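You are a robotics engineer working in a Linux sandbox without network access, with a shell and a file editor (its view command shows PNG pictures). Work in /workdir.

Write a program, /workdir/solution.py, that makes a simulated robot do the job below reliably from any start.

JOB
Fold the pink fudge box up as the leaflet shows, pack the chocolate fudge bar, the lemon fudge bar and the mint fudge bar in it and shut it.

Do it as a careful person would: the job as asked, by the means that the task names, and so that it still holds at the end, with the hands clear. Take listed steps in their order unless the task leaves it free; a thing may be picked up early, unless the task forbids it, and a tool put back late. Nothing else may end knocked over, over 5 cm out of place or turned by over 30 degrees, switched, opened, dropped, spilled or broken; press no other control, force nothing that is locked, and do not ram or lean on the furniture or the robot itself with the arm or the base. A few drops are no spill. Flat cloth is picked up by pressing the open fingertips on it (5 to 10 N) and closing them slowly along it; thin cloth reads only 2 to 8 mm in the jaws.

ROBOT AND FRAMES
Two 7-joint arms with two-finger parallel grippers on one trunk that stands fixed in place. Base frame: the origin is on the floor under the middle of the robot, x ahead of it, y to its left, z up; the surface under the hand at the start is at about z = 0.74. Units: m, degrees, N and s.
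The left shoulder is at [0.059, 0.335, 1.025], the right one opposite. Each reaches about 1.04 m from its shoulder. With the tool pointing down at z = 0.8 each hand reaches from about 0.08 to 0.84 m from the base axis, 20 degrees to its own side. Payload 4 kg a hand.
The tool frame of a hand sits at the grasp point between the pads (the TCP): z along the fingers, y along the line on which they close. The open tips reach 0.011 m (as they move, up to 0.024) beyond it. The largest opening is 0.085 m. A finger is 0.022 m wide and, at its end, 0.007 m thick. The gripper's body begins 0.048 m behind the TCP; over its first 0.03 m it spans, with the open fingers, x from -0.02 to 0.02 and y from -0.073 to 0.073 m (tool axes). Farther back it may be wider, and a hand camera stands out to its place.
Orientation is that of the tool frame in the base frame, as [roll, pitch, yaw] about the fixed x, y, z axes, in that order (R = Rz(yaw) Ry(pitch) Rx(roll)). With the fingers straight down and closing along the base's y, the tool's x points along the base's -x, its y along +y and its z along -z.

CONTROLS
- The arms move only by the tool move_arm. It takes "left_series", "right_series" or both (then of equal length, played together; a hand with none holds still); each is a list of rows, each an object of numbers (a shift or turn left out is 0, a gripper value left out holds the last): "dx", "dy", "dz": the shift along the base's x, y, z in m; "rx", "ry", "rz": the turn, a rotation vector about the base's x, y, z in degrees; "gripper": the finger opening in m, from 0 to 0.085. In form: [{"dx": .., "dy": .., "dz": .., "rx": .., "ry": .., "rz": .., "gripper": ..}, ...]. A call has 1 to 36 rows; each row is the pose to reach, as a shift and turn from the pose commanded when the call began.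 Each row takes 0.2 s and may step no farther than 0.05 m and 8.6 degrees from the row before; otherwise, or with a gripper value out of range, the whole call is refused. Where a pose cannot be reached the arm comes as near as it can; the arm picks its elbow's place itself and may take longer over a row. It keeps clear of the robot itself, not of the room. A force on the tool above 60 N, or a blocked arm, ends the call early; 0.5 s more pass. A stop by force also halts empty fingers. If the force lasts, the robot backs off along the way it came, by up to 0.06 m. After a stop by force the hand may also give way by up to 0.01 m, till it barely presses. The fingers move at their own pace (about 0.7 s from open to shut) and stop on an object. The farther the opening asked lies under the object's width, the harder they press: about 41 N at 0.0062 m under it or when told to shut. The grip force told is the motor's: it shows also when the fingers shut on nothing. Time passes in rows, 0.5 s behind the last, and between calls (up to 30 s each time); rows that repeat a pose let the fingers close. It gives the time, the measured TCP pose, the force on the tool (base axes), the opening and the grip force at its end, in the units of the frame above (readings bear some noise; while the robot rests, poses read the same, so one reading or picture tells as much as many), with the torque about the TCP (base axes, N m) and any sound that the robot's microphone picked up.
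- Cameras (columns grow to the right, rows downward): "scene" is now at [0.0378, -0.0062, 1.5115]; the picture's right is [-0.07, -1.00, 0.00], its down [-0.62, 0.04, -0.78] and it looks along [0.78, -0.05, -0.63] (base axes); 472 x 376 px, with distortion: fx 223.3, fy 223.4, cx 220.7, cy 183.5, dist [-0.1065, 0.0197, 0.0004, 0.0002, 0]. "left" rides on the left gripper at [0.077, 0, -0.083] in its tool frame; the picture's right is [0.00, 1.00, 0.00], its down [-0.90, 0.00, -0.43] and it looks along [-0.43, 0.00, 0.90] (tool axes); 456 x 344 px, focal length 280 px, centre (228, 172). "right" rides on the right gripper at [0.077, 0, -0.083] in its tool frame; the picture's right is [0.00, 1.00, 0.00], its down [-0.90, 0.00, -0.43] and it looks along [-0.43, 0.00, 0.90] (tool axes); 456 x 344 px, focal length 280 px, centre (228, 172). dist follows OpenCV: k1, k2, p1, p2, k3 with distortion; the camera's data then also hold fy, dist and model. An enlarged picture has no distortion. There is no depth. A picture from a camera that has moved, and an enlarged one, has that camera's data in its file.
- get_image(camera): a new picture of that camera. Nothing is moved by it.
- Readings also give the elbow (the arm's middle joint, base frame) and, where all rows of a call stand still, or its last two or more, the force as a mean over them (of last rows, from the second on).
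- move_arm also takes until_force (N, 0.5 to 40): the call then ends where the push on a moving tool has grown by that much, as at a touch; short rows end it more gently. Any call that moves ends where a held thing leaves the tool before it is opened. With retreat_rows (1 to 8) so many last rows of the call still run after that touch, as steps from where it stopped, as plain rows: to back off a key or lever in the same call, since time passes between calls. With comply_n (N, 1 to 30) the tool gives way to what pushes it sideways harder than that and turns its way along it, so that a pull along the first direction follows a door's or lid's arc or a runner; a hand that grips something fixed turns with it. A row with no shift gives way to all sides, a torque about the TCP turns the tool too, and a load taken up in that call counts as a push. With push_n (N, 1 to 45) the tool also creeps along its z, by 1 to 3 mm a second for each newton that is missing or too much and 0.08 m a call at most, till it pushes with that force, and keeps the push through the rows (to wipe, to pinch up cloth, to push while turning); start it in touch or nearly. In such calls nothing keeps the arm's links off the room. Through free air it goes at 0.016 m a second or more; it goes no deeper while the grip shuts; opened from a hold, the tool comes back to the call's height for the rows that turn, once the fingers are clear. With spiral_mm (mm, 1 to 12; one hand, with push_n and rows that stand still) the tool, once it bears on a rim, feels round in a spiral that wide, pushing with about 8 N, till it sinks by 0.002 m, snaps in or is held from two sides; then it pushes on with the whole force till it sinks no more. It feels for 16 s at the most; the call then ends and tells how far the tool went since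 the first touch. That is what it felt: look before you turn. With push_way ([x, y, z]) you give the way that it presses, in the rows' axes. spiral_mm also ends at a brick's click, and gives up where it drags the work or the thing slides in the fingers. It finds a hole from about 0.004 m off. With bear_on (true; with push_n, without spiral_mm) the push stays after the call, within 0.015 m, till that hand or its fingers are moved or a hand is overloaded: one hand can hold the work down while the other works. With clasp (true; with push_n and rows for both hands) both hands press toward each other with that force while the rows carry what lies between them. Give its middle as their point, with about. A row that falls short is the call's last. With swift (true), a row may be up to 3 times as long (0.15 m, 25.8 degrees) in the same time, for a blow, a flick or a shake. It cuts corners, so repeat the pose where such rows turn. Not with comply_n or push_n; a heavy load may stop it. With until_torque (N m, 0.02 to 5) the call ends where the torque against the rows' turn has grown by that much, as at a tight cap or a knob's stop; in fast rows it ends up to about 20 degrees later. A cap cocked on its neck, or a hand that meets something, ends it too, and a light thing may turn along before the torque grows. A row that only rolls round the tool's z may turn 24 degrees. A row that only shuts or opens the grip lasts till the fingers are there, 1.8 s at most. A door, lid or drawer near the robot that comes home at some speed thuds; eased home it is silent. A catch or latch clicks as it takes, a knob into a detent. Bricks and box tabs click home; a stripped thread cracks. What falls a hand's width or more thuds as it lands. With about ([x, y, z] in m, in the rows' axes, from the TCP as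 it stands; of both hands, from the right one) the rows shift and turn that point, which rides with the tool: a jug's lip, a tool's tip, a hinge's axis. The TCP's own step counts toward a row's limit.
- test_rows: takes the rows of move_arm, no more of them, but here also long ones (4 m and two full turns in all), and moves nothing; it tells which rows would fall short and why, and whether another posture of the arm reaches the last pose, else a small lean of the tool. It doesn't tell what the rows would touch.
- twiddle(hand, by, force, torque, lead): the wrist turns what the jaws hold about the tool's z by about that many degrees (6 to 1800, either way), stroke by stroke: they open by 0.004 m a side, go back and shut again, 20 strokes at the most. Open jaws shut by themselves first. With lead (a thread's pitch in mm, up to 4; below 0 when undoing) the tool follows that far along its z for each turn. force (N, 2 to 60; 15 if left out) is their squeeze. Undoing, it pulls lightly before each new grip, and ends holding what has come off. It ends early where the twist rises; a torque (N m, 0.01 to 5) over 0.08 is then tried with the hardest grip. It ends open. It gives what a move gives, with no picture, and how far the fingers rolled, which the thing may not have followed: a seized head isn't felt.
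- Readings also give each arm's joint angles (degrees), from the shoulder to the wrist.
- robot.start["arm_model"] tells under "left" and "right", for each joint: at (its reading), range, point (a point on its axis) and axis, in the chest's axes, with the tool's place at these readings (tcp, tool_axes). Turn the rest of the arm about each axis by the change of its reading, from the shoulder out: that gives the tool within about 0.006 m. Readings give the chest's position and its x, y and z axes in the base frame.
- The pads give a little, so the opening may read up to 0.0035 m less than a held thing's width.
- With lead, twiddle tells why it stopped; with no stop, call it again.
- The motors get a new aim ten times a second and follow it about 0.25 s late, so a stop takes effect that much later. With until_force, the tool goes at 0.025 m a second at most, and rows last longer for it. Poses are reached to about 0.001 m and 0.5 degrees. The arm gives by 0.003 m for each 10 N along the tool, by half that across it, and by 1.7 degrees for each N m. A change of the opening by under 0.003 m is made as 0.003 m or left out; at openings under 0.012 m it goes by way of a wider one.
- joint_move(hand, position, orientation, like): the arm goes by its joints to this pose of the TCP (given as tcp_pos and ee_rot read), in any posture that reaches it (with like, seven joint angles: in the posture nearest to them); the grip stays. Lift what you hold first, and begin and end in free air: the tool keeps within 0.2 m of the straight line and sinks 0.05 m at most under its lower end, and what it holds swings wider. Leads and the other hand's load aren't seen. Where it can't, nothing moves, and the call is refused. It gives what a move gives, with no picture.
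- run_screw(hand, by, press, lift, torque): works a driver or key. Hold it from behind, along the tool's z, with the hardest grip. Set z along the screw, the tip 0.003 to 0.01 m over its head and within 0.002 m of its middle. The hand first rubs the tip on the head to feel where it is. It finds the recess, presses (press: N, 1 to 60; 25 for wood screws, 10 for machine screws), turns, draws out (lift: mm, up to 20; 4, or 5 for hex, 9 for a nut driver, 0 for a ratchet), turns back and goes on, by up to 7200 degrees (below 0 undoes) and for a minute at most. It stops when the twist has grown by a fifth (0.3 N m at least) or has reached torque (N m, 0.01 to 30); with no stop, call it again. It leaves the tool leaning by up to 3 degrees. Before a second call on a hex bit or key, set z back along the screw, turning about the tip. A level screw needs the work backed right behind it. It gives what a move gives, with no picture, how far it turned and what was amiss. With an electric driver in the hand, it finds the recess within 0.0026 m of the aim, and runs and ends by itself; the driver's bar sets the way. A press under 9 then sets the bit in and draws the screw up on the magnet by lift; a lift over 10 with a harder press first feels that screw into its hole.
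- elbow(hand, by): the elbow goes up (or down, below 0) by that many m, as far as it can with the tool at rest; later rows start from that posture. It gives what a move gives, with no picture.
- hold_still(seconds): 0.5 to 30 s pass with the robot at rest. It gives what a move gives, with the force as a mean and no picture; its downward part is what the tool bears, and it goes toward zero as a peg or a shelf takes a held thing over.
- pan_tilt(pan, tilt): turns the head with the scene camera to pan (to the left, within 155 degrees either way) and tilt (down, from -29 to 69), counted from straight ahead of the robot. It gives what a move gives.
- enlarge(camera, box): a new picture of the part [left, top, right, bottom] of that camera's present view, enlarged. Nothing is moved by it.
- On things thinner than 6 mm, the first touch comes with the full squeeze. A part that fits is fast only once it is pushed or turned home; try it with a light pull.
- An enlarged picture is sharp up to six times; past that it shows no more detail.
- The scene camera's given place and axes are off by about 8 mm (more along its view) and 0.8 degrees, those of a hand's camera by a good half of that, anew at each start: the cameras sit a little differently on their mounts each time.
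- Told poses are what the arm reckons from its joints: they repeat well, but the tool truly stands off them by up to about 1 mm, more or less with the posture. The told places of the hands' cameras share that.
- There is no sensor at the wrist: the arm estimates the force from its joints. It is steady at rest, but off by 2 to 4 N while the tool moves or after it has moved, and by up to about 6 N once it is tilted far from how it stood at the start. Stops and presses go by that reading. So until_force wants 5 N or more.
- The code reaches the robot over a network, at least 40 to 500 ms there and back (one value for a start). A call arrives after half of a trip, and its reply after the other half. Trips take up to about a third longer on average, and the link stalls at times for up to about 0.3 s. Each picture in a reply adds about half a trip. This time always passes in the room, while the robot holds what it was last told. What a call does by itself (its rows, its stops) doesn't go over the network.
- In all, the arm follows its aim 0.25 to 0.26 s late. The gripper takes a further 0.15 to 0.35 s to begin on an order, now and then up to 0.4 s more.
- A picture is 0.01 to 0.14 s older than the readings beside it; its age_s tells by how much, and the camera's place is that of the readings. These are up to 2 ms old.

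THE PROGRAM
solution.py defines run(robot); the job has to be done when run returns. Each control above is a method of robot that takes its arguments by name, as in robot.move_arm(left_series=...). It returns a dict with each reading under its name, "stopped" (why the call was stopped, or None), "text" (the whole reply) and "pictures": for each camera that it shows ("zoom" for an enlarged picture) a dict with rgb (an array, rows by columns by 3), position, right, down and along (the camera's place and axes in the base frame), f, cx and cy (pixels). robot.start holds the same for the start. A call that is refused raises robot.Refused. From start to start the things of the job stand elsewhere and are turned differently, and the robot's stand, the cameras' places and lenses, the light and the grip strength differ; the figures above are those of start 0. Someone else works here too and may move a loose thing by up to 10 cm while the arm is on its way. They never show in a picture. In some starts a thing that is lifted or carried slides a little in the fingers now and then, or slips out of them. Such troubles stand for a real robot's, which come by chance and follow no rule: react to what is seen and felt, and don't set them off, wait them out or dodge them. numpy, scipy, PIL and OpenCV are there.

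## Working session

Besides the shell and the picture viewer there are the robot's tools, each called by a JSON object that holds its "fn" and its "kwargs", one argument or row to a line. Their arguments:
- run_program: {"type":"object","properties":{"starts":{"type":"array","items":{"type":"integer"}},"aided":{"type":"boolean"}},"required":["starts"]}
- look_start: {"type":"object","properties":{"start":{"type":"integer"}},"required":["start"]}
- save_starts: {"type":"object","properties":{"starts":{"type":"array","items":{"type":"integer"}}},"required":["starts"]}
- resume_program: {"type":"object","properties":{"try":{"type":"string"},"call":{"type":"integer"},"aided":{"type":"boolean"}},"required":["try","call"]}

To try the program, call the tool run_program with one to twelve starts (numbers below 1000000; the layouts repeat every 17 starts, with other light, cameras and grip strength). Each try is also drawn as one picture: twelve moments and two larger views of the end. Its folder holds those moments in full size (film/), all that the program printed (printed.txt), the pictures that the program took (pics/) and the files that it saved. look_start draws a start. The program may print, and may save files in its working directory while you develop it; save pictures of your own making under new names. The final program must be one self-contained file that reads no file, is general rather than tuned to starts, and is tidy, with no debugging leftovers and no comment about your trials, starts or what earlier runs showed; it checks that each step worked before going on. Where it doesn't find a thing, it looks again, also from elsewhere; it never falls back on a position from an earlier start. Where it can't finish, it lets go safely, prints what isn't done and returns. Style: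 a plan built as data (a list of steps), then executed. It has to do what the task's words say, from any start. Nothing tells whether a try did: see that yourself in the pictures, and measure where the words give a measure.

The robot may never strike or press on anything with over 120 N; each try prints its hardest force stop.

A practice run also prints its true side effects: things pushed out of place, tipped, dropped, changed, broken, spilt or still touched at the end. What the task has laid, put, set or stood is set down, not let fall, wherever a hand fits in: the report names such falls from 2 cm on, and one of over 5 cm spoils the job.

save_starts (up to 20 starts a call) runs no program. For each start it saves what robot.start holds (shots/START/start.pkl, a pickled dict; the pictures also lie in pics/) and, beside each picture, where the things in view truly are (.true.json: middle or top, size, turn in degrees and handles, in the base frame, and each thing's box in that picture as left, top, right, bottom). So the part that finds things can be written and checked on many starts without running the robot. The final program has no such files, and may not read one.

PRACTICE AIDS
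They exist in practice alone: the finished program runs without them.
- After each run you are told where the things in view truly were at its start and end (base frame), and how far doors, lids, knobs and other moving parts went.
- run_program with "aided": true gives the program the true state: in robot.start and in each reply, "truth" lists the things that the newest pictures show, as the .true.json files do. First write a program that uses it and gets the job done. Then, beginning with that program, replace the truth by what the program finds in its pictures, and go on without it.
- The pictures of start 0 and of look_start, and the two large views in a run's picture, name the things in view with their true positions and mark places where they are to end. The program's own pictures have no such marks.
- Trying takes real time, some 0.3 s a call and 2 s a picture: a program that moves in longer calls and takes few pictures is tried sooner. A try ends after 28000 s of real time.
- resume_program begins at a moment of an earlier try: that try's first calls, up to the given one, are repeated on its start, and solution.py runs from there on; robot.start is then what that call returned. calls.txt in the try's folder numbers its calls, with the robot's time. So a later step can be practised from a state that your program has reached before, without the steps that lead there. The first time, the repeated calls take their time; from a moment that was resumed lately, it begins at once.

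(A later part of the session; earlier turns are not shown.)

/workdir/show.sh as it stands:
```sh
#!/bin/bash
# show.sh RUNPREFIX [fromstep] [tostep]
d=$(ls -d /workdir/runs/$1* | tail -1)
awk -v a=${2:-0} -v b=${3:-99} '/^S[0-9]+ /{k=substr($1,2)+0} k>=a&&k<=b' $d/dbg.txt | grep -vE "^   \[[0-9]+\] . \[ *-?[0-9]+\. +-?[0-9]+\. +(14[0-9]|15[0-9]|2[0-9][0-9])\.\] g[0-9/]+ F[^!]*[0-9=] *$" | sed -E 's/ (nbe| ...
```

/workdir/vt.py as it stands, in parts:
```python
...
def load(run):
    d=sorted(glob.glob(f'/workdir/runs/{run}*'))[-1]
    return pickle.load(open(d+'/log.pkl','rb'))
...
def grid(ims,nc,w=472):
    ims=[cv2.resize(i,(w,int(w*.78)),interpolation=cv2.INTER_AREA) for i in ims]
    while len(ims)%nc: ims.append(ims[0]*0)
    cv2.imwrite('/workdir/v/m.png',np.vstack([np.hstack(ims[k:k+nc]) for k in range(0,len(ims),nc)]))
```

View /workdir/runs/051_start13/film.png

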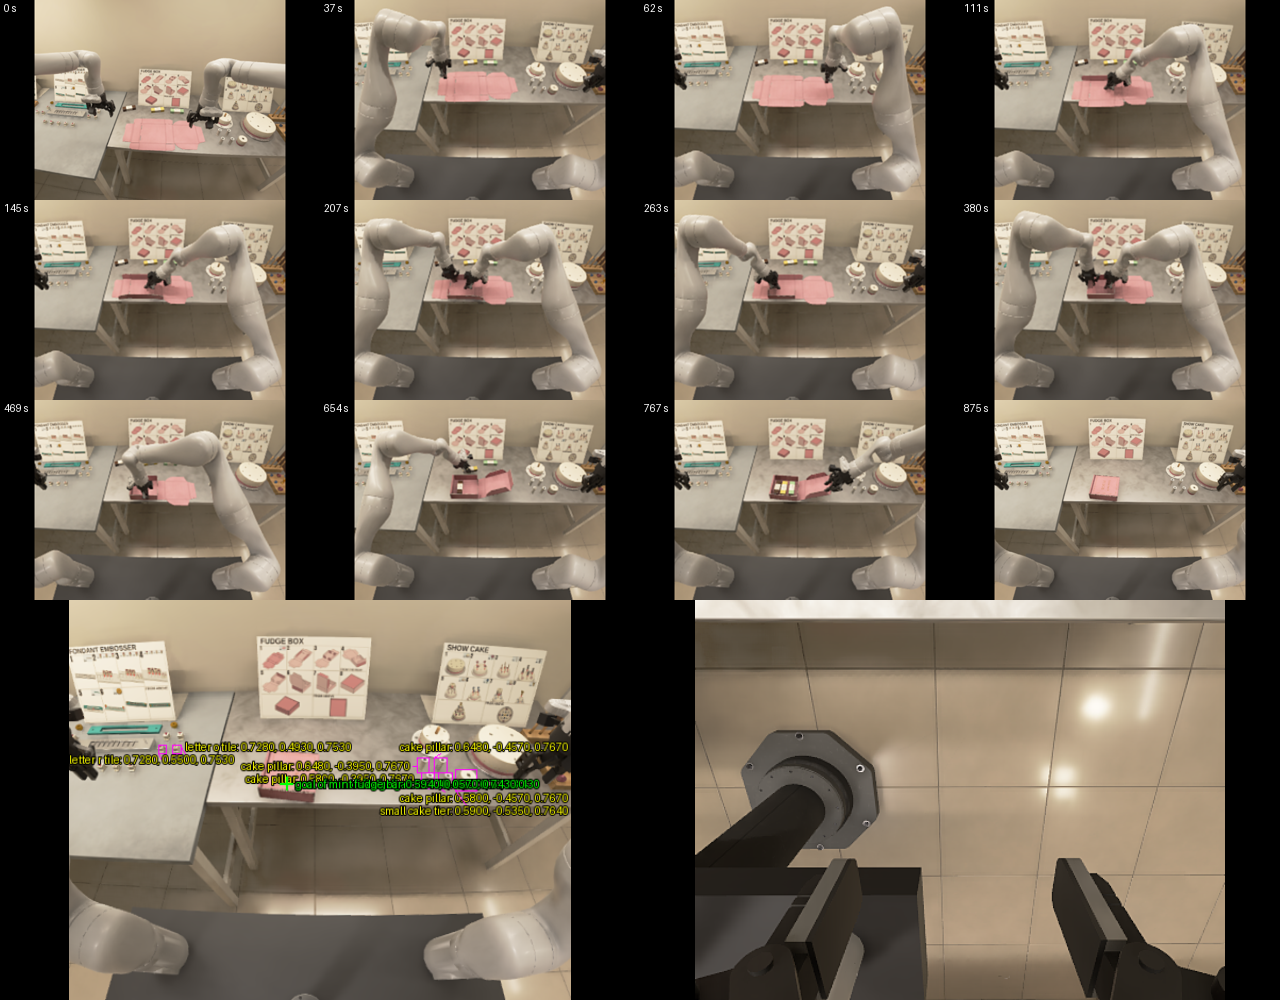

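```bash
cd /workdir; W=150 ./show.sh 051 9 14
```

```text
S9 [130] t=330 roll the inner wall over and lock it
 [132] r [1 20 101] g0/23 F[-2 -1 -1] err [1 -1.9] 0.6 fs=79 fw=39 
 L[133] sup 334 0.85 err [1.2 -2.1] 0.6 fs=79 fw=39
 [134] r [0 21 8] g0/22 F[-1 0 0] err [1.2 -2.1] 0.6 fs=79 fw=39 
 [135] r [-1 20 7] g0/18 F[6 4 32] err [-0.8 -3 ] 0.6 fs=79 fw=39 
 L[136] sup 322 0.86 err [0.6 -1.9] 0.6 fs=79 fw=39
 [138] l [0 -213 29] g20/0 F[3 -2 2] err [-0.4 -2.8] 0.6 fs=79 fw=39 
 [139] l [0 -100 68] g20/0 F[3 -3 2] err [-0.4 -2.8] 0.6 fs=79 fw=90 wt=4 iw=2 
 [140] l [-1 -81 61] g21/2 F[6 -3 18] err [-0.4 -2.8] 0.6 nfe=125 fs=82 fw=93 wt=67 iw=9 ffe=113 
 [141] l [-1 -81 59] g20/1 F[5 -3 16] err [-0.4 -2.8] 0.6 nfe=115 fw=92 wt=73 iw=8 ffe=114 
 [142] l [0 -159 68] g20/0 F[2 -2 1] err [-0.4 -2.8] 0.6 fw=52 wt=40 
 [143] l [-0 -141 92] g49/0 F[2 -0 1] err [-1.4 -2.8] 0.6 fw=52 wt=40 
 [144] l [0 -116 57] g49/0 F[3 -3 1] err [-1.4 -2.8] 0.6 fw=70 wt=46 iw=2 
 [145] l [-2 -74 38] g33/8 F[4 -9 12] err [-1.4 -2.8] 0.6 nfe=94 fw=91 wt=91 iw=30 ffe=94 
 [146] l [-2 -77 19] g29/5 F[1 -4 11] err [-1.4 -2.8] 0.6 fw=90 wt=98 iw=50 
 [147] l [-2 -79 18] g24/6 F[0 -4 6] err [-1.4 -2.8] 0.6 fw=90 wt=98 iw=59 
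 [148] l [-2 -80 18] g23/9 F[-2 -2 3] err [-1.4 -2.8] 0.6 fw=90 wt=97 iw=60 
 [149] l [-1 -82 19] g21/16 F[-3 -1 2] err [-1.4 -3.8] 0.6 fw=89 wt=94 iw=67 
 [150] l [-0 -84 20] g18/18 F[-3 -1 -0] err [-0.4 -3.8] 0.6 fw=89 wt=82 iw=85 
 [151] l [0 -87 23] g10/5 F[-0 -3 1] err [-0.4 -3.8] 0.6 fw=90 wt=73 iw=107 
 [152] l [0 -87 25] g10/28 F[-2 -3 -2] err [-0.4 -3.8] 0.6 fw=90 wt=74 iw=106 
 [153] l [0 -83 104] g40/0 F[2 -3 -1] err [-1.4 -3.8] 0.6 fw=90 wt=77 iw=102 
 [154] l [0 -82 59] g0/20 F[2 0 3] err [-1.4 -3.8] 0.6 fw=90 wt=77 iw=102 
 [155] l [-3 -80 52] g0/20 F[8 -2 28] err [-1.4 -4.8] 0.6 fw=90 wt=90 iw=89 heard: click, click
 [156] l [-3 -80 51] g0/21 F[7 -2 27] err [-1.4 -4.8] 0.6 fw=90 wt=94 iw=85 
 [157] l [0 -82 99] g0/20 F[2 -1 2] err [-1.4 -4.8] 0.6 fw=90 wt=94 iw=85 
 L[160] sup 308 0.85 front wall 89/90 err [0.4 -2.1] -0.2 fw=90 wt=94 iw=85
S10 [160] t=419 make room for folding the lid
 [161] r [4 24 12] g0/22 F[-1 -1 -2] err [3.4 -0.2] -0.2 fw=90 wt=94 iw=85 
 [162] r [4 25 62] g0/22 F[-2 1 -1] err [3.4 -0.2] -0.2 fw=90 wt=94 iw=85 
 L[165] sup 344 0.86 err [0.2 -2 ] -0.3 fw=90 wt=94 iw=85
 P [0.6, 0.08, 181.327] -> [0.593, 0.06, 180] edge 0.5000000000000002
 [168] l [1 0 80] g0/20 F[-0 -1 3] err [0.2 -2 ] -0.3 fw=90 wt=94 iw=85 
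 [170] r [0 280 81] g0/23 F[-2 -1 -0] err [0.2 -2 ] -0.3 fw=90 wt=94 iw=85 
 L[171] sup 310 0.84 err [0.3 -1.9] -0.3 fw=90 wt=94 iw=85
 [172] l [1 -0 14] g0/21 F[3 -1 1] r [0 281 16] g0/23 F[-2 -0 -1] err [0.3 -1.9] -0.3 fw=90 wt=94 iw=85 
 [173] l [4 21 3] g0/18 F[-0 -7 14] r [10 298 2] g0/18 F[-4 -6 11] err [2.6 14 ] -1.3 fw=90 wt=94 iw=85 
 [174] l [8 20 80] g0/20 F[3 0 2] r [14 301 82] g0/23 F[-2 -2 2] err [4.7 17 ] -1.3 fw=90 wt=94 iw=85 
 L[175] sup 311 0.86 err [0 -1.1] 0.1 fw=90 wt=94 iw=85
S11 [175] t=447 fold the back wall up
 [181] r [82 25 91] g40/0 F[-1 -3 2] err [0 -1.1] 0.1 fw=90 wt=94 iw=85 
 L[182] sup 262 0.88 err [-0.1 -1.3] 0.1 fw=90 wt=94 iw=85
 [183] r [82 25 62] g40/0 F[-0 -2 3] err [-0.1 -1.3] 0.1 fw=90 wt=94 iw=85 
 [184] r [82 24 21] g40/0 F[-2 -1 0] err [-0.1 -1.3] 0.1 fw=90 wt=94 iw=85 
 [185] r [82 25 19] g3/22 F[-2 -1 1] err [0.9 -1.3] 0.1 fw=90 wt=94 iw=85 
 [186] r [82 89 69] g3/23 F[-1 -1 1] err [-0.2 63.7] 0.1 lid=4 bw=70 fw=90 wt=94 iw=85 
 [187] r [82 89 69] g3/23 F[-1 -2 -0] err [-0.2 63.7] 0.1 lid=3 bw=72 fw=90 wt=94 iw=85 
 [188] r [82 24 112] g40/0 F[-2 -1 -0] err [-0.1 -1.3] 0.1 lid=3 bw=27 fw=90 wt=94 iw=85 
 L[191] sup 343 0.85 back wall 26/27 err [0.3 -1.7] 0.1 lid=3 bw=27 fw=90 wt=94 iw=85
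S12 [191] t=490 fold the far wing in
 [193] l [0 210 100] g0/20 F[4 -2 0] err [0.3 -1.7] 0.1 bw=27 fw=90 wt=94 iw=85 
 L[194] sup 305 0.85 err [0.1 -2.1] 0.6 bw=27 fw=90 wt=94 iw=85
 [195] l [-0 211 9] g0/18 F[2 -0 1] err [0 6.9] 0.6 bw=25 fw=90 wt=94 iw=85 
 [196] l [-0 211 9] g0/18 F[14 -12 33] err [0 6.9] 0.6 bw=25 fw=90 wt=94 iw=85 
 L[199] FAILED err [26.3 -1.4] 6.4 bw=25 fw=90 wt=94 iw=85
 [201] r [-138 249 79] g20/0 F[0 -2 2] err [0 0] 0.0 bw=25 fw=90 wt=94 iw=85 
 [202] r [-131 250 -0] g20/0 F[-1 -1 2] err [0 0] 0.0 bw=25 fw=90 wt=94 iw=85 
 [203] r [-130 250 0] g20/1 F[-19 -1 1] err [0 0] 0.0 bw=25 fw=90 wt=94 iw=85 
 [204] r [-59 250 13] g20/0 F[-4 -1 4] err [-2 2] -1.0 bw=25 fwg=159 fw=90 wt=94 iw=85 
 [205] r [-58 250 12] g20/0 F[-4 -1 4] err [-2 2] -1.0 bw=25 fwg=161 fw=90 wt=94 iw=85 
 [206] r [-133 250 78] g20/0 F[-2 -1 -1] err [-2 2] -1.0 bw=25 fwg=94 fw=90 wt=94 iw=85 
 L[211] FAILED err [30 -4.7] 20.3 bw=25 fwg=94 fw=90 wt=94 iw=85
S13 [211] t=533 fold the near wing in
 [213] r [138 250 80] g20/0 F[0 0 1] err [0 0] 0.0 bw=25 fwg=94 fw=90 wt=94 iw=85 
 [214] r [132 250 -5] g20/0 F[3 1 2] err [0 0] 0.0 bw=25 fwg=94 fw=90 wt=94 iw=85 
 [215] r [128 252 -5] g20/0 F[11 2 1] err [-2 1] 0.0 bw=25 fwg=94 fw=90 wt=94 iw=85 
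 [216] r [126 253 -5] g20/0 F[14 2 2] err [-3 0.9] 1.0 bw=25 fwg=94 fw=90 wt=94 iw=85 
 [217] r [53 250 13] g20/0 F[1 -0 3] err [-4 0.9] 1.0 nw=158 bw=25 fwg=94 fw=90 wt=94 iw=85 
 [218] r [53 250 13] g20/0 F[0 -1 3] err [-4 0.9] 1.0 nw=159 bw=25 fwg=94 fw=90 wt=94 iw=85 
 [219] r [133 250 79] g20/0 F[-0 -0 0] err [-4 0.9] 1.0 nw=93 bw=25 fwg=94 fw=90 wt=94 iw=85 
 L[224] FAILED err [31.4 -5.4] 19.9 nw=93 bw=25 fwg=94 fw=90 wt=94 iw=85
S14 [224] t=564 fold the flap in
 [226] r [0 361 80] g20/0 F[-1 -1 -0] err [0 0] 0.0 nw=93 bw=25 fwg=94 fw=90 wt=94 iw=85 
 [227] r [-0 353 -0] g20/0 F[-1 -1 3] err [0 0] 0.0 nw=93 bw=25 fwg=94 fw=90 wt=94 iw=85 
 [228] r [0 347 -0] g20/0 F[2 3 0] err [0 0] 0.0 nw=93 bw=25 fwg=94 fw=90 wt=94 iw=85 
 [229] r [0 347 0] g20/1 F[2 15 1] err [0 0] 0.0 nw=93 bw=25 fwg=94 fw=90 wt=94 iw=85 
 [230] r [0 298 31] g20/0 F[-1 5 1] err [0 0] 0.0 nw=93 flap=104 bw=25 fwg=94 fw=90 wt=94 iw=85 
 [231] r [0 297 31] g20/0 F[-1 5 1] err [0 0] 0.0 nw=93 flap=105 bw=25 fwg=94 fw=90 wt=94 iw=85 
 [232] r [1 357 80] g20/0 F[-3 -1 -2] err [0 0] 0.0 nw=93 flap=57 bw=25 fwg=94 fw=90 wt=94 iw=85 
 L[237] FAILED err [30.9 -11 ] 19.1 nw=93 flap=57 bw=25 fwg=94 fw=90 wt=94 iw=85
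```

```bash
cd /workdir; W=260 ./show.sh 051 15 19 | sed -E 's/ (fw|wt|iw)=[0-9]+//g' | cut -c1-170
```

```text
S15 [237] t=589 pack the chocolate fudge bar
 [238] l [10 201 11] g0/20 F[4 -1 0] err [0 -1] 0.0 nw=93 flap=57 bw=25 fwg=94 
 [239] l [10 200 61] g0/21 F[3 -1 3] err [0 -9] 0.0 nw=93 flap=57 bw=25 fwg=94 
 L[242] sup 388 0.86 err [-0.5 -1.7] 0.4 nw=93 flap=57 bw=25 fwg=94
 B[243] chocolate (array([850.3, 252.8]), 0.99) err [-1 -4] -1
 G ('left', -71.34904118589833, 8, 20)
 [245] l [-225 -223 100] g70/0 F[4 -0 1] err [-0.5 -1.7] 0.4 nw=93 flap=57 bw=25 fwg=94 
 B[246] chocolate (array([850 , 257.7]), 0.96) err [-1 1] 1
 [247] l [-236 -209 50] g58/0 F[2 -1 2] err [-0.5 -1.7] 0.4 nw=93 flap=57 bw=25 fwg=94 
 [248] l [-247 -199 13] g58/0 F[2 0 2] err [-0.5 -1.7] 0.4 nw=93 flap=57 bw=25 fwg=94 
 [249] l [-248 -198 11] g36/26 F[2 1 2] err [-0.5 -1.7] 0.4 nw=93 flap=57 bw=25 fwg=94 
 [250] l [-247 -198 85] g35/16 F[1 -2 1] err [-0.5 -1.7] 0.4 nw=93 flap=57 bw=25 fwg=94 
 [251] l [-1 -27 83] g34/16 F[2 -1 -1] err [-0.5 -1.7] 0.4 nw=93 flap=57 bw=25 fwg=94 ch[1 -26 80]/-1/5 
 L[252] sup 335 0.83 err [-0.2 -1.9] 0.5 nw=93 flap=57 bw=25 fwg=94 ch[1 -26 80]/-1/5
 [253] l [-1 -26 83] g34/15 F[1 -0 -0] err [-0.2 -1.9] 0.5 nw=93 flap=57 bw=25 fwg=94 ch[1 -24 80]/-1/5 
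 [254] l [-2 -25 21] g34/15 F[2 -1 1] err [-0.2 -1.9] 0.5 nw=93 flap=57 bw=25 fwg=94 ch[0 -24 17]/-1/5 stopped in row 2 (left hand): the force on the tool changed by as m
 [255] l [-0 -34 22] g34/15 F[-0 -1 0] err [-0.2 -1.9] 0.5 nw=93 flap=57 bw=25 fwg=94 ch[2 -33 19]/-1/5 
 [256] l [11 -31 50] g40/0 F[1 -2 2] err [-0.2 -1.9] 0.5 nw=93 flap=57 bw=25 fwg=94 ch[2 -33 16]/-1/0 
 L[259] sup 387 0.87 err [-0.3 -1.6] 0.4 nw=93 flap=57 bw=25 fwg=94 ch[2 -33 16]/-1/0
 B[260] chocolate (array([620.7, 95.1]), 1.0) err [20 2] 1
S16 [260] t=635 pack the lemon fudge bar
 L[261] sup 387 0.87 err [-0.3 -1.6] 0.4 nw=93 flap=57 bw=25 fwg=94 ch[2 -33 16]/-1/0
 B[262] lemon (array([852.5, 25.7]), 0.96) err [0 -3] -3
 G ('left', -79.84625635320066, 12, 35)
 [264] l [-225 -20 88] g70/0 F[3 1 2] err [-0.3 -1.6] 0.4 nw=93 flap=57 bw=25 fwg=94 ch[2 -33 16]/-1/0 
 B[265] lemon (array([851.9, 28.2]), 1.0) err [-0 -1] 0
 [266] l [-237 8 46] g58/0 F[2 0 1] err [-0.3 -1.6] 0.4 nw=93 flap=57 bw=25 fwg=94 ch[2 -33 16]/-1/0 
 [267] l [-249 28 13] g58/0 F[4 -1 2] err [-0.3 -1.6] 0.4 nw=93 flap=57 bw=25 fwg=94 ch[2 -33 16]/-1/0 
 [268] l [-251 31 13] g35/21 F[5 -1 4] err [-0.3 -1.6] 0.4 nw=93 flap=57 bw=25 fwg=94 ch[2 -33 16]/-1/0 
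 [269] l [-171 31 20] g33/16 F[2 -3 0] err [-0.3 -1.6] 0.4 nw=93 flap=57 bw=25 fwg=94 ch[2 -33 16]/-1/0 
 [270] l [-172 31 16] g33/16 F[3 -3 2] err [-0.3 -1.6] 0.4 nw=93 flap=57 bw=25 fwg=94 ch[2 -33 16]/-1/0 stopped in row 1 (left hand): the force on the tool changed by as 
 [271] l [-170 30 18] g50/0 F[3 -3 1] err [-0.3 -1.6] 0.4 nw=93 flap=57 bw=25 fwg=94 ch[2 -33 16]/-1/0 
 [272] l [-161 14 43] g56/0 F[2 -1 1] err [-0.3 -1.6] 0.4 nw=93 flap=57 bw=25 fwg=94 ch[2 -33 16]/-1/0 
 B[275] lemon (array([772.4, 26.3]), 0.96) err [-1 -3] -5
 G ('left', -81.82242274555557, 0, 25)
 [277] l [-164 -8 98] g70/0 F[2 0 -1] err [-0.3 -1.6] 0.4 nw=93 flap=57 bw=25 fwg=94 ch[2 -33 16]/-1/0 
 B[278] lemon (array([772 , 29.3]), 0.98) err [-1 0] 0
 [279] l [-166 12 50] g58/0 F[2 -1 0] err [-0.3 -1.6] 0.4 nw=93 flap=57 bw=25 fwg=94 ch[2 -33 16]/-1/0 
 [280] l [-170 29 14] g58/0 F[2 -0 -1] err [-0.3 -1.6] 0.4 nw=93 flap=57 bw=25 fwg=94 ch[2 -33 16]/-1/0 
 [281] l [-170 31 10] g32/13 F[1 -0 -0] err [-0.3 -1.6] 0.4 nw=93 flap=57 bw=25 fwg=94 ch[2 -33 16]/-1/0 
 [282] l [-170 30 85] g32/12 F[4 -0 -1] err [-0.3 -1.6] 0.4 nw=93 flap=57 bw=25 fwg=94 ch[2 -33 16]/-1/0 
 [283] l [-2 22 83] g32/13 F[1 -0 1] err [-0.3 -1.6] 0.4 nw=93 flap=57 bw=25 fwg=94 ch[2 -33 16]/-1/0 le[1 24 86]/-1/0 
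 L[284] sup 304 0.83 err [0.1 -2 ] 0.5 nw=93 flap=57 bw=25 fwg=94 ch[2 -33 16]/-1/0 le[1 24 86]/-1/0
 [285] l [-2 22 83] g32/12 F[2 1 1] err [0.1 -2 ] 0.5 nw=93 flap=57 bw=25 fwg=94 ch[2 -33 16]/-1/0 le[1 24 85]/0/0 
 [286] l [-2 21 13] g32/13 F[1 1 0] err [0.1 -2 ] 0.5 nw=93 flap=57 bw=25 fwg=94 ch[2 -33 16]/-1/0 le[1 23 16]/0/0 stopped in row 2 (left hand): the force on the tool cha
 [287] l [-1 -1 14] g32/13 F[-0 -1 -1] err [0.1 -2 ] 0.5 nw=93 flap=57 bw=25 fwg=94 ch[1 -46 16]/-2/0 le[1 1 17]/-1/0 
 [288] l [12 -0 43] g39/0 F[3 0 1] err [0.1 -2 ] 0.5 nw=93 flap=57 bw=25 fwg=94 ch[1 -50 16]/-2/0 le[1 1 16]/-1/0 
 L[291] sup 387 0.87 err [-0.2 -1.7] 0.4 nw=93 flap=57 bw=25 fwg=94 ch[1 -50 16]/-2/0 le[1 1 16]/-1/0
 B[292] lemon (array([619.1, 57.9]), 0.96) err [17 -1] 2
S17 [292] t=698 pack the mint fudge bar
 L[293] sup 387 0.87 err [-0.2 -1.6] 0.5 nw=93 flap=57 bw=25 fwg=94 ch[1 -50 16]/-2/0 le[1 1 16]/-1/0
 B[294] mint (array([850.8, -126.5]), 1.0) err [1 -2] -0
 G ('right', 89.92868738055887, -18, 5)
 [296] r [-221 192 101] g70/0 F[-2 1 0] err [-0.2 -1.6] 0.5 nw=93 flap=57 bw=25 fwg=94 ch[1 -50 16]/-2/0 le[1 1 16]/-1/0 
 B[297] mint (array([850.6, -127.6]), 1.0) err [1 -3] 0
 [298] r [-237 188 51] g58/0 F[-1 1 -1] err [-0.2 -1.6] 0.5 nw=93 flap=57 bw=25 fwg=94 ch[1 -50 16]/-2/0 le[1 1 16]/-1/0 
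 [299] r [-249 184 13] g58/0 F[-1 -1 -1] err [-0.2 -1.6] 0.5 nw=93 flap=57 bw=25 fwg=94 ch[1 -50 16]/-2/0 le[1 1 16]/-1/0 
 [300] r [-250 183 11] g35/25 F[1 -1 3] err [-0.2 -1.6] 0.5 nw=93 flap=57 bw=25 fwg=94 ch[1 -50 16]/-2/0 le[1 1 16]/-1/0 
 [301] r [-172 184 20] g34/16 F[-1 -2 -1] err [-0.2 -1.6] 0.5 nw=93 flap=57 bw=25 fwg=94 ch[1 -50 16]/-2/0 le[1 1 16]/-1/0 
 [302] r [-173 184 12] g34/18 F[1 -0 3] err [-0.2 -1.6] 0.5 nw=93 flap=57 bw=25 fwg=94 ch[1 -50 16]/-2/0 le[1 1 16]/-1/0 
 [303] r [-172 184 14] g50/0 F[-0 -1 0] err [-0.2 -1.6] 0.5 nw=93 flap=57 bw=25 fwg=94 ch[1 -50 16]/-2/0 le[1 1 16]/-1/0 
 [304] r [-162 187 39] g56/0 F[-2 0 -3] err [1.8 -0.6] -0.5 nw=93 flap=57 bw=27 fwg=95 ch[-0 -50 16]/-3/0 le[1 0 16]/-1/0 
 B[307] mint (array([779.6, -127 ]), 0.98) err [7 -2] -2
 G ('right', 87.52719477713549, -4, 10)
 [309] r [-171 201 105] g70/0 F[-1 -1 -2] err [1.8 -0.6] -0.5 nw=93 flap=57 bw=27 fwg=94 ch[-0 -50 16]/-3/0 le[1 1 16]/-1/0 
 B[310] mint (array([774.3, -128.2]), 0.99) err [1 -3] 0
 [311] r [-172 192 53] g58/0 F[-3 -2 0] err [1.8 -0.6] -0.5 nw=93 flap=57 bw=27 fwg=94 ch[-0 -50 16]/-3/0 le[1 1 16]/-1/0 
 [312] r [-175 185 13] g58/0 F[-1 0 1] err [1.8 -0.6] -0.5 nw=93 flap=57 bw=27 fwg=94 ch[-0 -50 16]/-3/0 le[1 1 16]/-1/0 
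 [313] r [-176 184 10] g32/11 F[-1 -1 1] err [1.8 -0.6] -0.5 nw=93 flap=57 bw=27 fwg=94 ch[-0 -50 16]/-3/0 le[1 1 16]/-1/0 
 [314] r [-171 185 86] g32/10 F[-2 1 -2] err [1.8 -0.6] -0.5 nw=93 flap=57 bw=27 fwg=94 ch[-0 -50 16]/-3/0 le[1 1 16]/-1/0 
 [315] r [-1 50 83] g32/10 F[-2 0 -4] err [7.8 -1.6] -4.5 nw=93 flap=57 bw=26 fwg=94 ch[0 -50 16]/-2/0 le[1 1 16]/-1/0 mi[-14 50 86]/5/2 
 L[316] sup 321 0.89 err [0.8 -1.9] 0.1 nw=93 flap=57 bw=26 fwg=94 ch[0 -50 16]/-2/0 le[1 1 16]/-1/0 mi[-14 50 86]/5/2
 [317] r [-0 51 82] g32/10 F[-2 -1 -1] err [0.8 -1.9] 0.1 nw=93 flap=57 bw=26 fwg=94 ch[0 -50 16]/-2/0 le[1 1 16]/-1/0 mi[-2 51 85]/1/1 
 [318] r [-1 50 13] g32/10 F[-1 0 -1] err [0.8 -1.9] 0.1 nw=93 flap=57 bw=26 fwg=94 ch[0 -50 16]/-2/0 le[1 1 16]/-1/0 mi[-3 51 16]/0/1 stopped in row 2 (right hand): the 
 [319] r [-1 46 14] g32/11 F[-1 -1 -3] err [0.8 -1.9] 0.1 nw=93 flap=57 bw=26 fwg=94 ch[0 -50 16]/-2/0 le[1 -2 16]/-1/0 mi[-3 46 17]/0/1 
 [320] r [6 43 44] g39/0 F[-2 -3 -1] err [0.8 -1.9] 0.1 nw=93 flap=57 bw=26 fwg=94 ch[0 -50 16]/-2/0 le[1 -6 16]/-1/0 mi[-3 46 16]/0/0 
 L[323] sup 394 0.91 err [0.5 -1.6] -0.0 nw=93 flap=57 bw=26 fwg=94 ch[0 -50 16]/-2/0 le[1 -6 16]/-1/0 mi[-3 46 16]/0/0
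 B[324] mint (array([606.6, 12.8]), 0.88) err [13 -1] 4
S18 [324] t=762 raise the lid
 [326] r [78 235 92] g39/0 F[-2 -1 -1] err [0.5 -1.6] -0.0 nw=93 flap=56 bw=26 fwg=94 ch[0 -50 16]/-2/0 le[1 -6 16]/-1/0 mi[-3 46 16]/0/0 
 L[327] sup 320 0.90 err [0.6 -1.7] 0.1 nw=93 flap=56 bw=26 fwg=94 ch[0 -50 16]/-2/0 le[1 -6 16]/-1/0 mi[-3 46 16]/0/0
 [328] r [79 235 62] g39/0 F[-4 -0 -2] err [0.6 -1.7] 0.1 nw=93 lid=-2 flap=56 bw=20 fwg=94 ch[0 -50 16]/-2/0 le[1 -6 16]/-1/0 mi[-3 46 16]/0/0 
 [329] r [78 235 22] g39/0 F[-2 -3 1] err [0.6 -1.7] 0.1 nw=93 lid=-3 flap=56 bw=7 fwg=94 ch[0 -50 16]/-2/0 le[1 -6 16]/-1/0 mi[-3 46 16]/0/0 
 [330] r [78 234 21] g3/22 F[-3 -3 1] err [0.5 -0.7] 0.1 nw=90 lid=-3 flap=56 bw=6 fwg=94 ch[0 -50 16]/-2/0 le[2 -7 16]/-2/0 mi[-3 45 16]/0/0 
 [333] r [79 213 174] g40/0 F[-1 -2 -1] err [1.5 -0.6] 0.1 nw=90 lid=-2 flap=56 bw=16 fwg=94 ch[1 -50 16]/-2/0 le[1 -6 16]/-1/0 mi[-3 46 16]/0/0 
 L[335] sup 396 0.91 back wall 15/16 err [0.4 -1.4] -0.0 nw=90 lid=-2 flap=56 bw=16 fwg=94 ch[1 -50 16]/-2/0 le[1 -6 16]/-1/0 mi[-3 46 16]/0/0
S19 [335] t=794 shut the lid
 [337] l [1 -118 80] g70/0 F[3 -2 1] err [0.4 -1.4] -0.0 nw=90 lid=-2 flap=56 bw=16 fwg=94 ch[1 -50 16]/-2/0 le[1 -6 16]/-1/0 mi[-3 46 16]/0/0 
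 [339] r [0 334 115] g0/23 F[-3 -0 1] err [0.4 -1.4] -0.0 nw=90 lid=-2 flap=56 bw=16 fwg=94 ch[1 -50 16]/-2/0 le[1 -6 16]/-1/0 mi[-3 46 16]/0/0 
 L[340] sup 398 0.90 err [0.2 -1.8] 0.9 nw=90 lid=-2 flap=56 bw=16 fwg=94 ch[1 -50 16]/-2/0 le[1 -6 16]/-1/0 mi[-3 46 16]/0/0
 [341] l [1 -98 18] g70/0 F[4 0 2] err [0.9 1.2] 0.9 nw=90 lid=-2 flap=56 bw=16 fwg=94 ch[0 -51 16]/-3/0 le[1 -7 16]/-2/0 mi[-3 45 16]/0/0 
 [342] r [-0 334 35] g0/23 F[-3 -1 -1] err [0.9 1.2] 0.9 nw=90 lid=-2 flap=56 bw=16 fwg=94 ch[0 -51 16]/-3/0 le[1 -7 16]/-2/0 mi[-3 45 16]/0/0 
 [343] r [-1 284 35] g0/23 F[-2 -0 1] err [0.9 1.2] 0.9 nw=90 flap=56 bw=16 fwg=94 ch[0 -51 16]/-3/0 le[1 -7 16]/-2/0 mi[-3 45 16]/0/0 
 [344] r [-0 -19 124] g0/18 F[-2 0 -2] err [0.9 1.2] 0.9 nw=90 lid=56 flap=56 bw=16 fwg=94 ch[0 -50 16]/-3/0 le[1 -7 16]/-2/0 mi[-3 45 16]/0/0 
 [345] r [0 -26 120] g0/23 F[-2 -1 0] err [0.9 1.2] 0.9 nw=90 lid=60 flap=56 bw=16 fwg=94 ch[0 -50 16]/-3/0 le[1 -7 16]/-2/0 mi[-3 45 16]/0/0 
 [346] l [1 -101 160] g20/0 F[3 0 -0] err [0.9 1.2] 0.9 nw=90 lid=60 flap=56 bw=16 fwg=94 ch[0 -50 16]/-3/0 le[1 -7 16]/-2/0 mi[-3 45 16]/0/0 
 [347] l [0 -86 117] g20/0 F[2 -0 2] err [0.9 1.2] 0.9 nw=90 lid=61 flap=59 bw=16 fwg=94 ch[0 -50 16]/-3/0 le[1 -7 16]/-2/0 mi[-3 45 16]/0/0 
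 [349] r [0 138 121] g70/0 F[-2 -1 -1] err [0.9 1.2] 0.9 nw=90 lid=61 flap=59 bw=90 fwg=94 ch[0 -50 16]/-3/0 le[1 -7 16]/-2/0 mi[-3 45 16]/0/0 
 [350] r [-0 99 25] g71/1 F[-0 1 0] err [1 0.2] -0.1 nw=90 lid=60 flap=61 bw=90 fwg=94 ch[1 -49 16]/-2/0 le[1 -7 16]/-1/0 mi[-4 46 16]/1/0 
 [351] l [-0 -79 60] g20/0 F[1 -3 2] err [0.1 -0.9] -0.1 nw=90 lid=82 flap=111 bw=86 fwg=94 ch[1 -49 16]/-2/0 le[1 -6 16]/-1/0 mi[-4 46 16]/0/0 
 [352] l [1 -95 59] g20/0 F[2 1 0] err [0.2 -1.8] -0.1 nw=90 lid=82 flap=92 bw=87 fwg=94 ch[0 -49 16]/-2/0 le[1 -7 16]/-1/0 mi[-4 45 16]/0/0 
 [353] l [0 -56 95] g20/0 F[2 0 -0] err [0.2 -1.8] -0.1 nw=90 lid=82 flap=92 bw=87 fwg=94 ch[0 -49 16]/-2/0 le[1 -7 16]/-1/0 mi[-4 45 16]/0/0 
 [354] l [1 -55 54] g20/0 F[2 -1 1] err [0.2 -1.8] -0.1 nw=90 lid=93 flap=86 bw=88 fwg=94 ch[0 -49 16]/-2/0 le[1 -7 16]/-1/0 mi[-4 45 16]/0/0 
 [355] l [0 -55 54] g20/0 F[2 -1 1] err [0.2 -1.8] -0.1 nw=90 lid=93 flap=86 bw=88 fwg=94 ch[0 -49 16]/-2/0 le[1 -7 16]/-1/0 mi[-4 45 16]/0/0 
 [356] l [1 -55 95] g20/0 F[2 -0 -0] err [0.2 -1.8] -0.1 nw=90 lid=93 flap=86 bw=88 fwg=94 ch[0 -49 16]/-2/0 le[1 -7 16]/-1/0 mi[-4 45 16]/0/0 
 [357] r [-1 128 30] g70/0 F[-2 0 -2] err [0.2 -1.8] -0.1 nw=90 lid=93 flap=86 bw=88 fwg=94 ch[0 -49 16]/-2/0 le[1 -7 16]/-1/0 mi[-4 45 16]/0/0 
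 L[363] sup 325 0.88 lid 92/93 err [0.7 -1.7] -0.0 nw=90 lid=93 flap=86 bw=88 fwg=94 ch[0 -49 16]/-2/0 le[1 -7 16]/-1/0 mi[-4 45 16]/0/0
!! finished
!! t=875 err [0.7 -1.7] -0.0 nw=90 lid=93 flap=86 bw=88 fwg=94 ch[0 -49 16]/-2/0 le[1 -7 16]/-1/0 mi[-4 45 16]/0/0
```

```bash
cd /workdir; cat > /tmp/a.py <<'E'
exec(open('/workdir/vt.py').read())
L=load('051')
ims=[]
for l in L:
    if l['n'] in (194,197,209,242,260,323,363,246,297): ims.append(l['pic']['rgb'][:,:,::-1].copy())
grid(ims,3)
E
python3 /tmp/a.py
```

```text
(no output)
```

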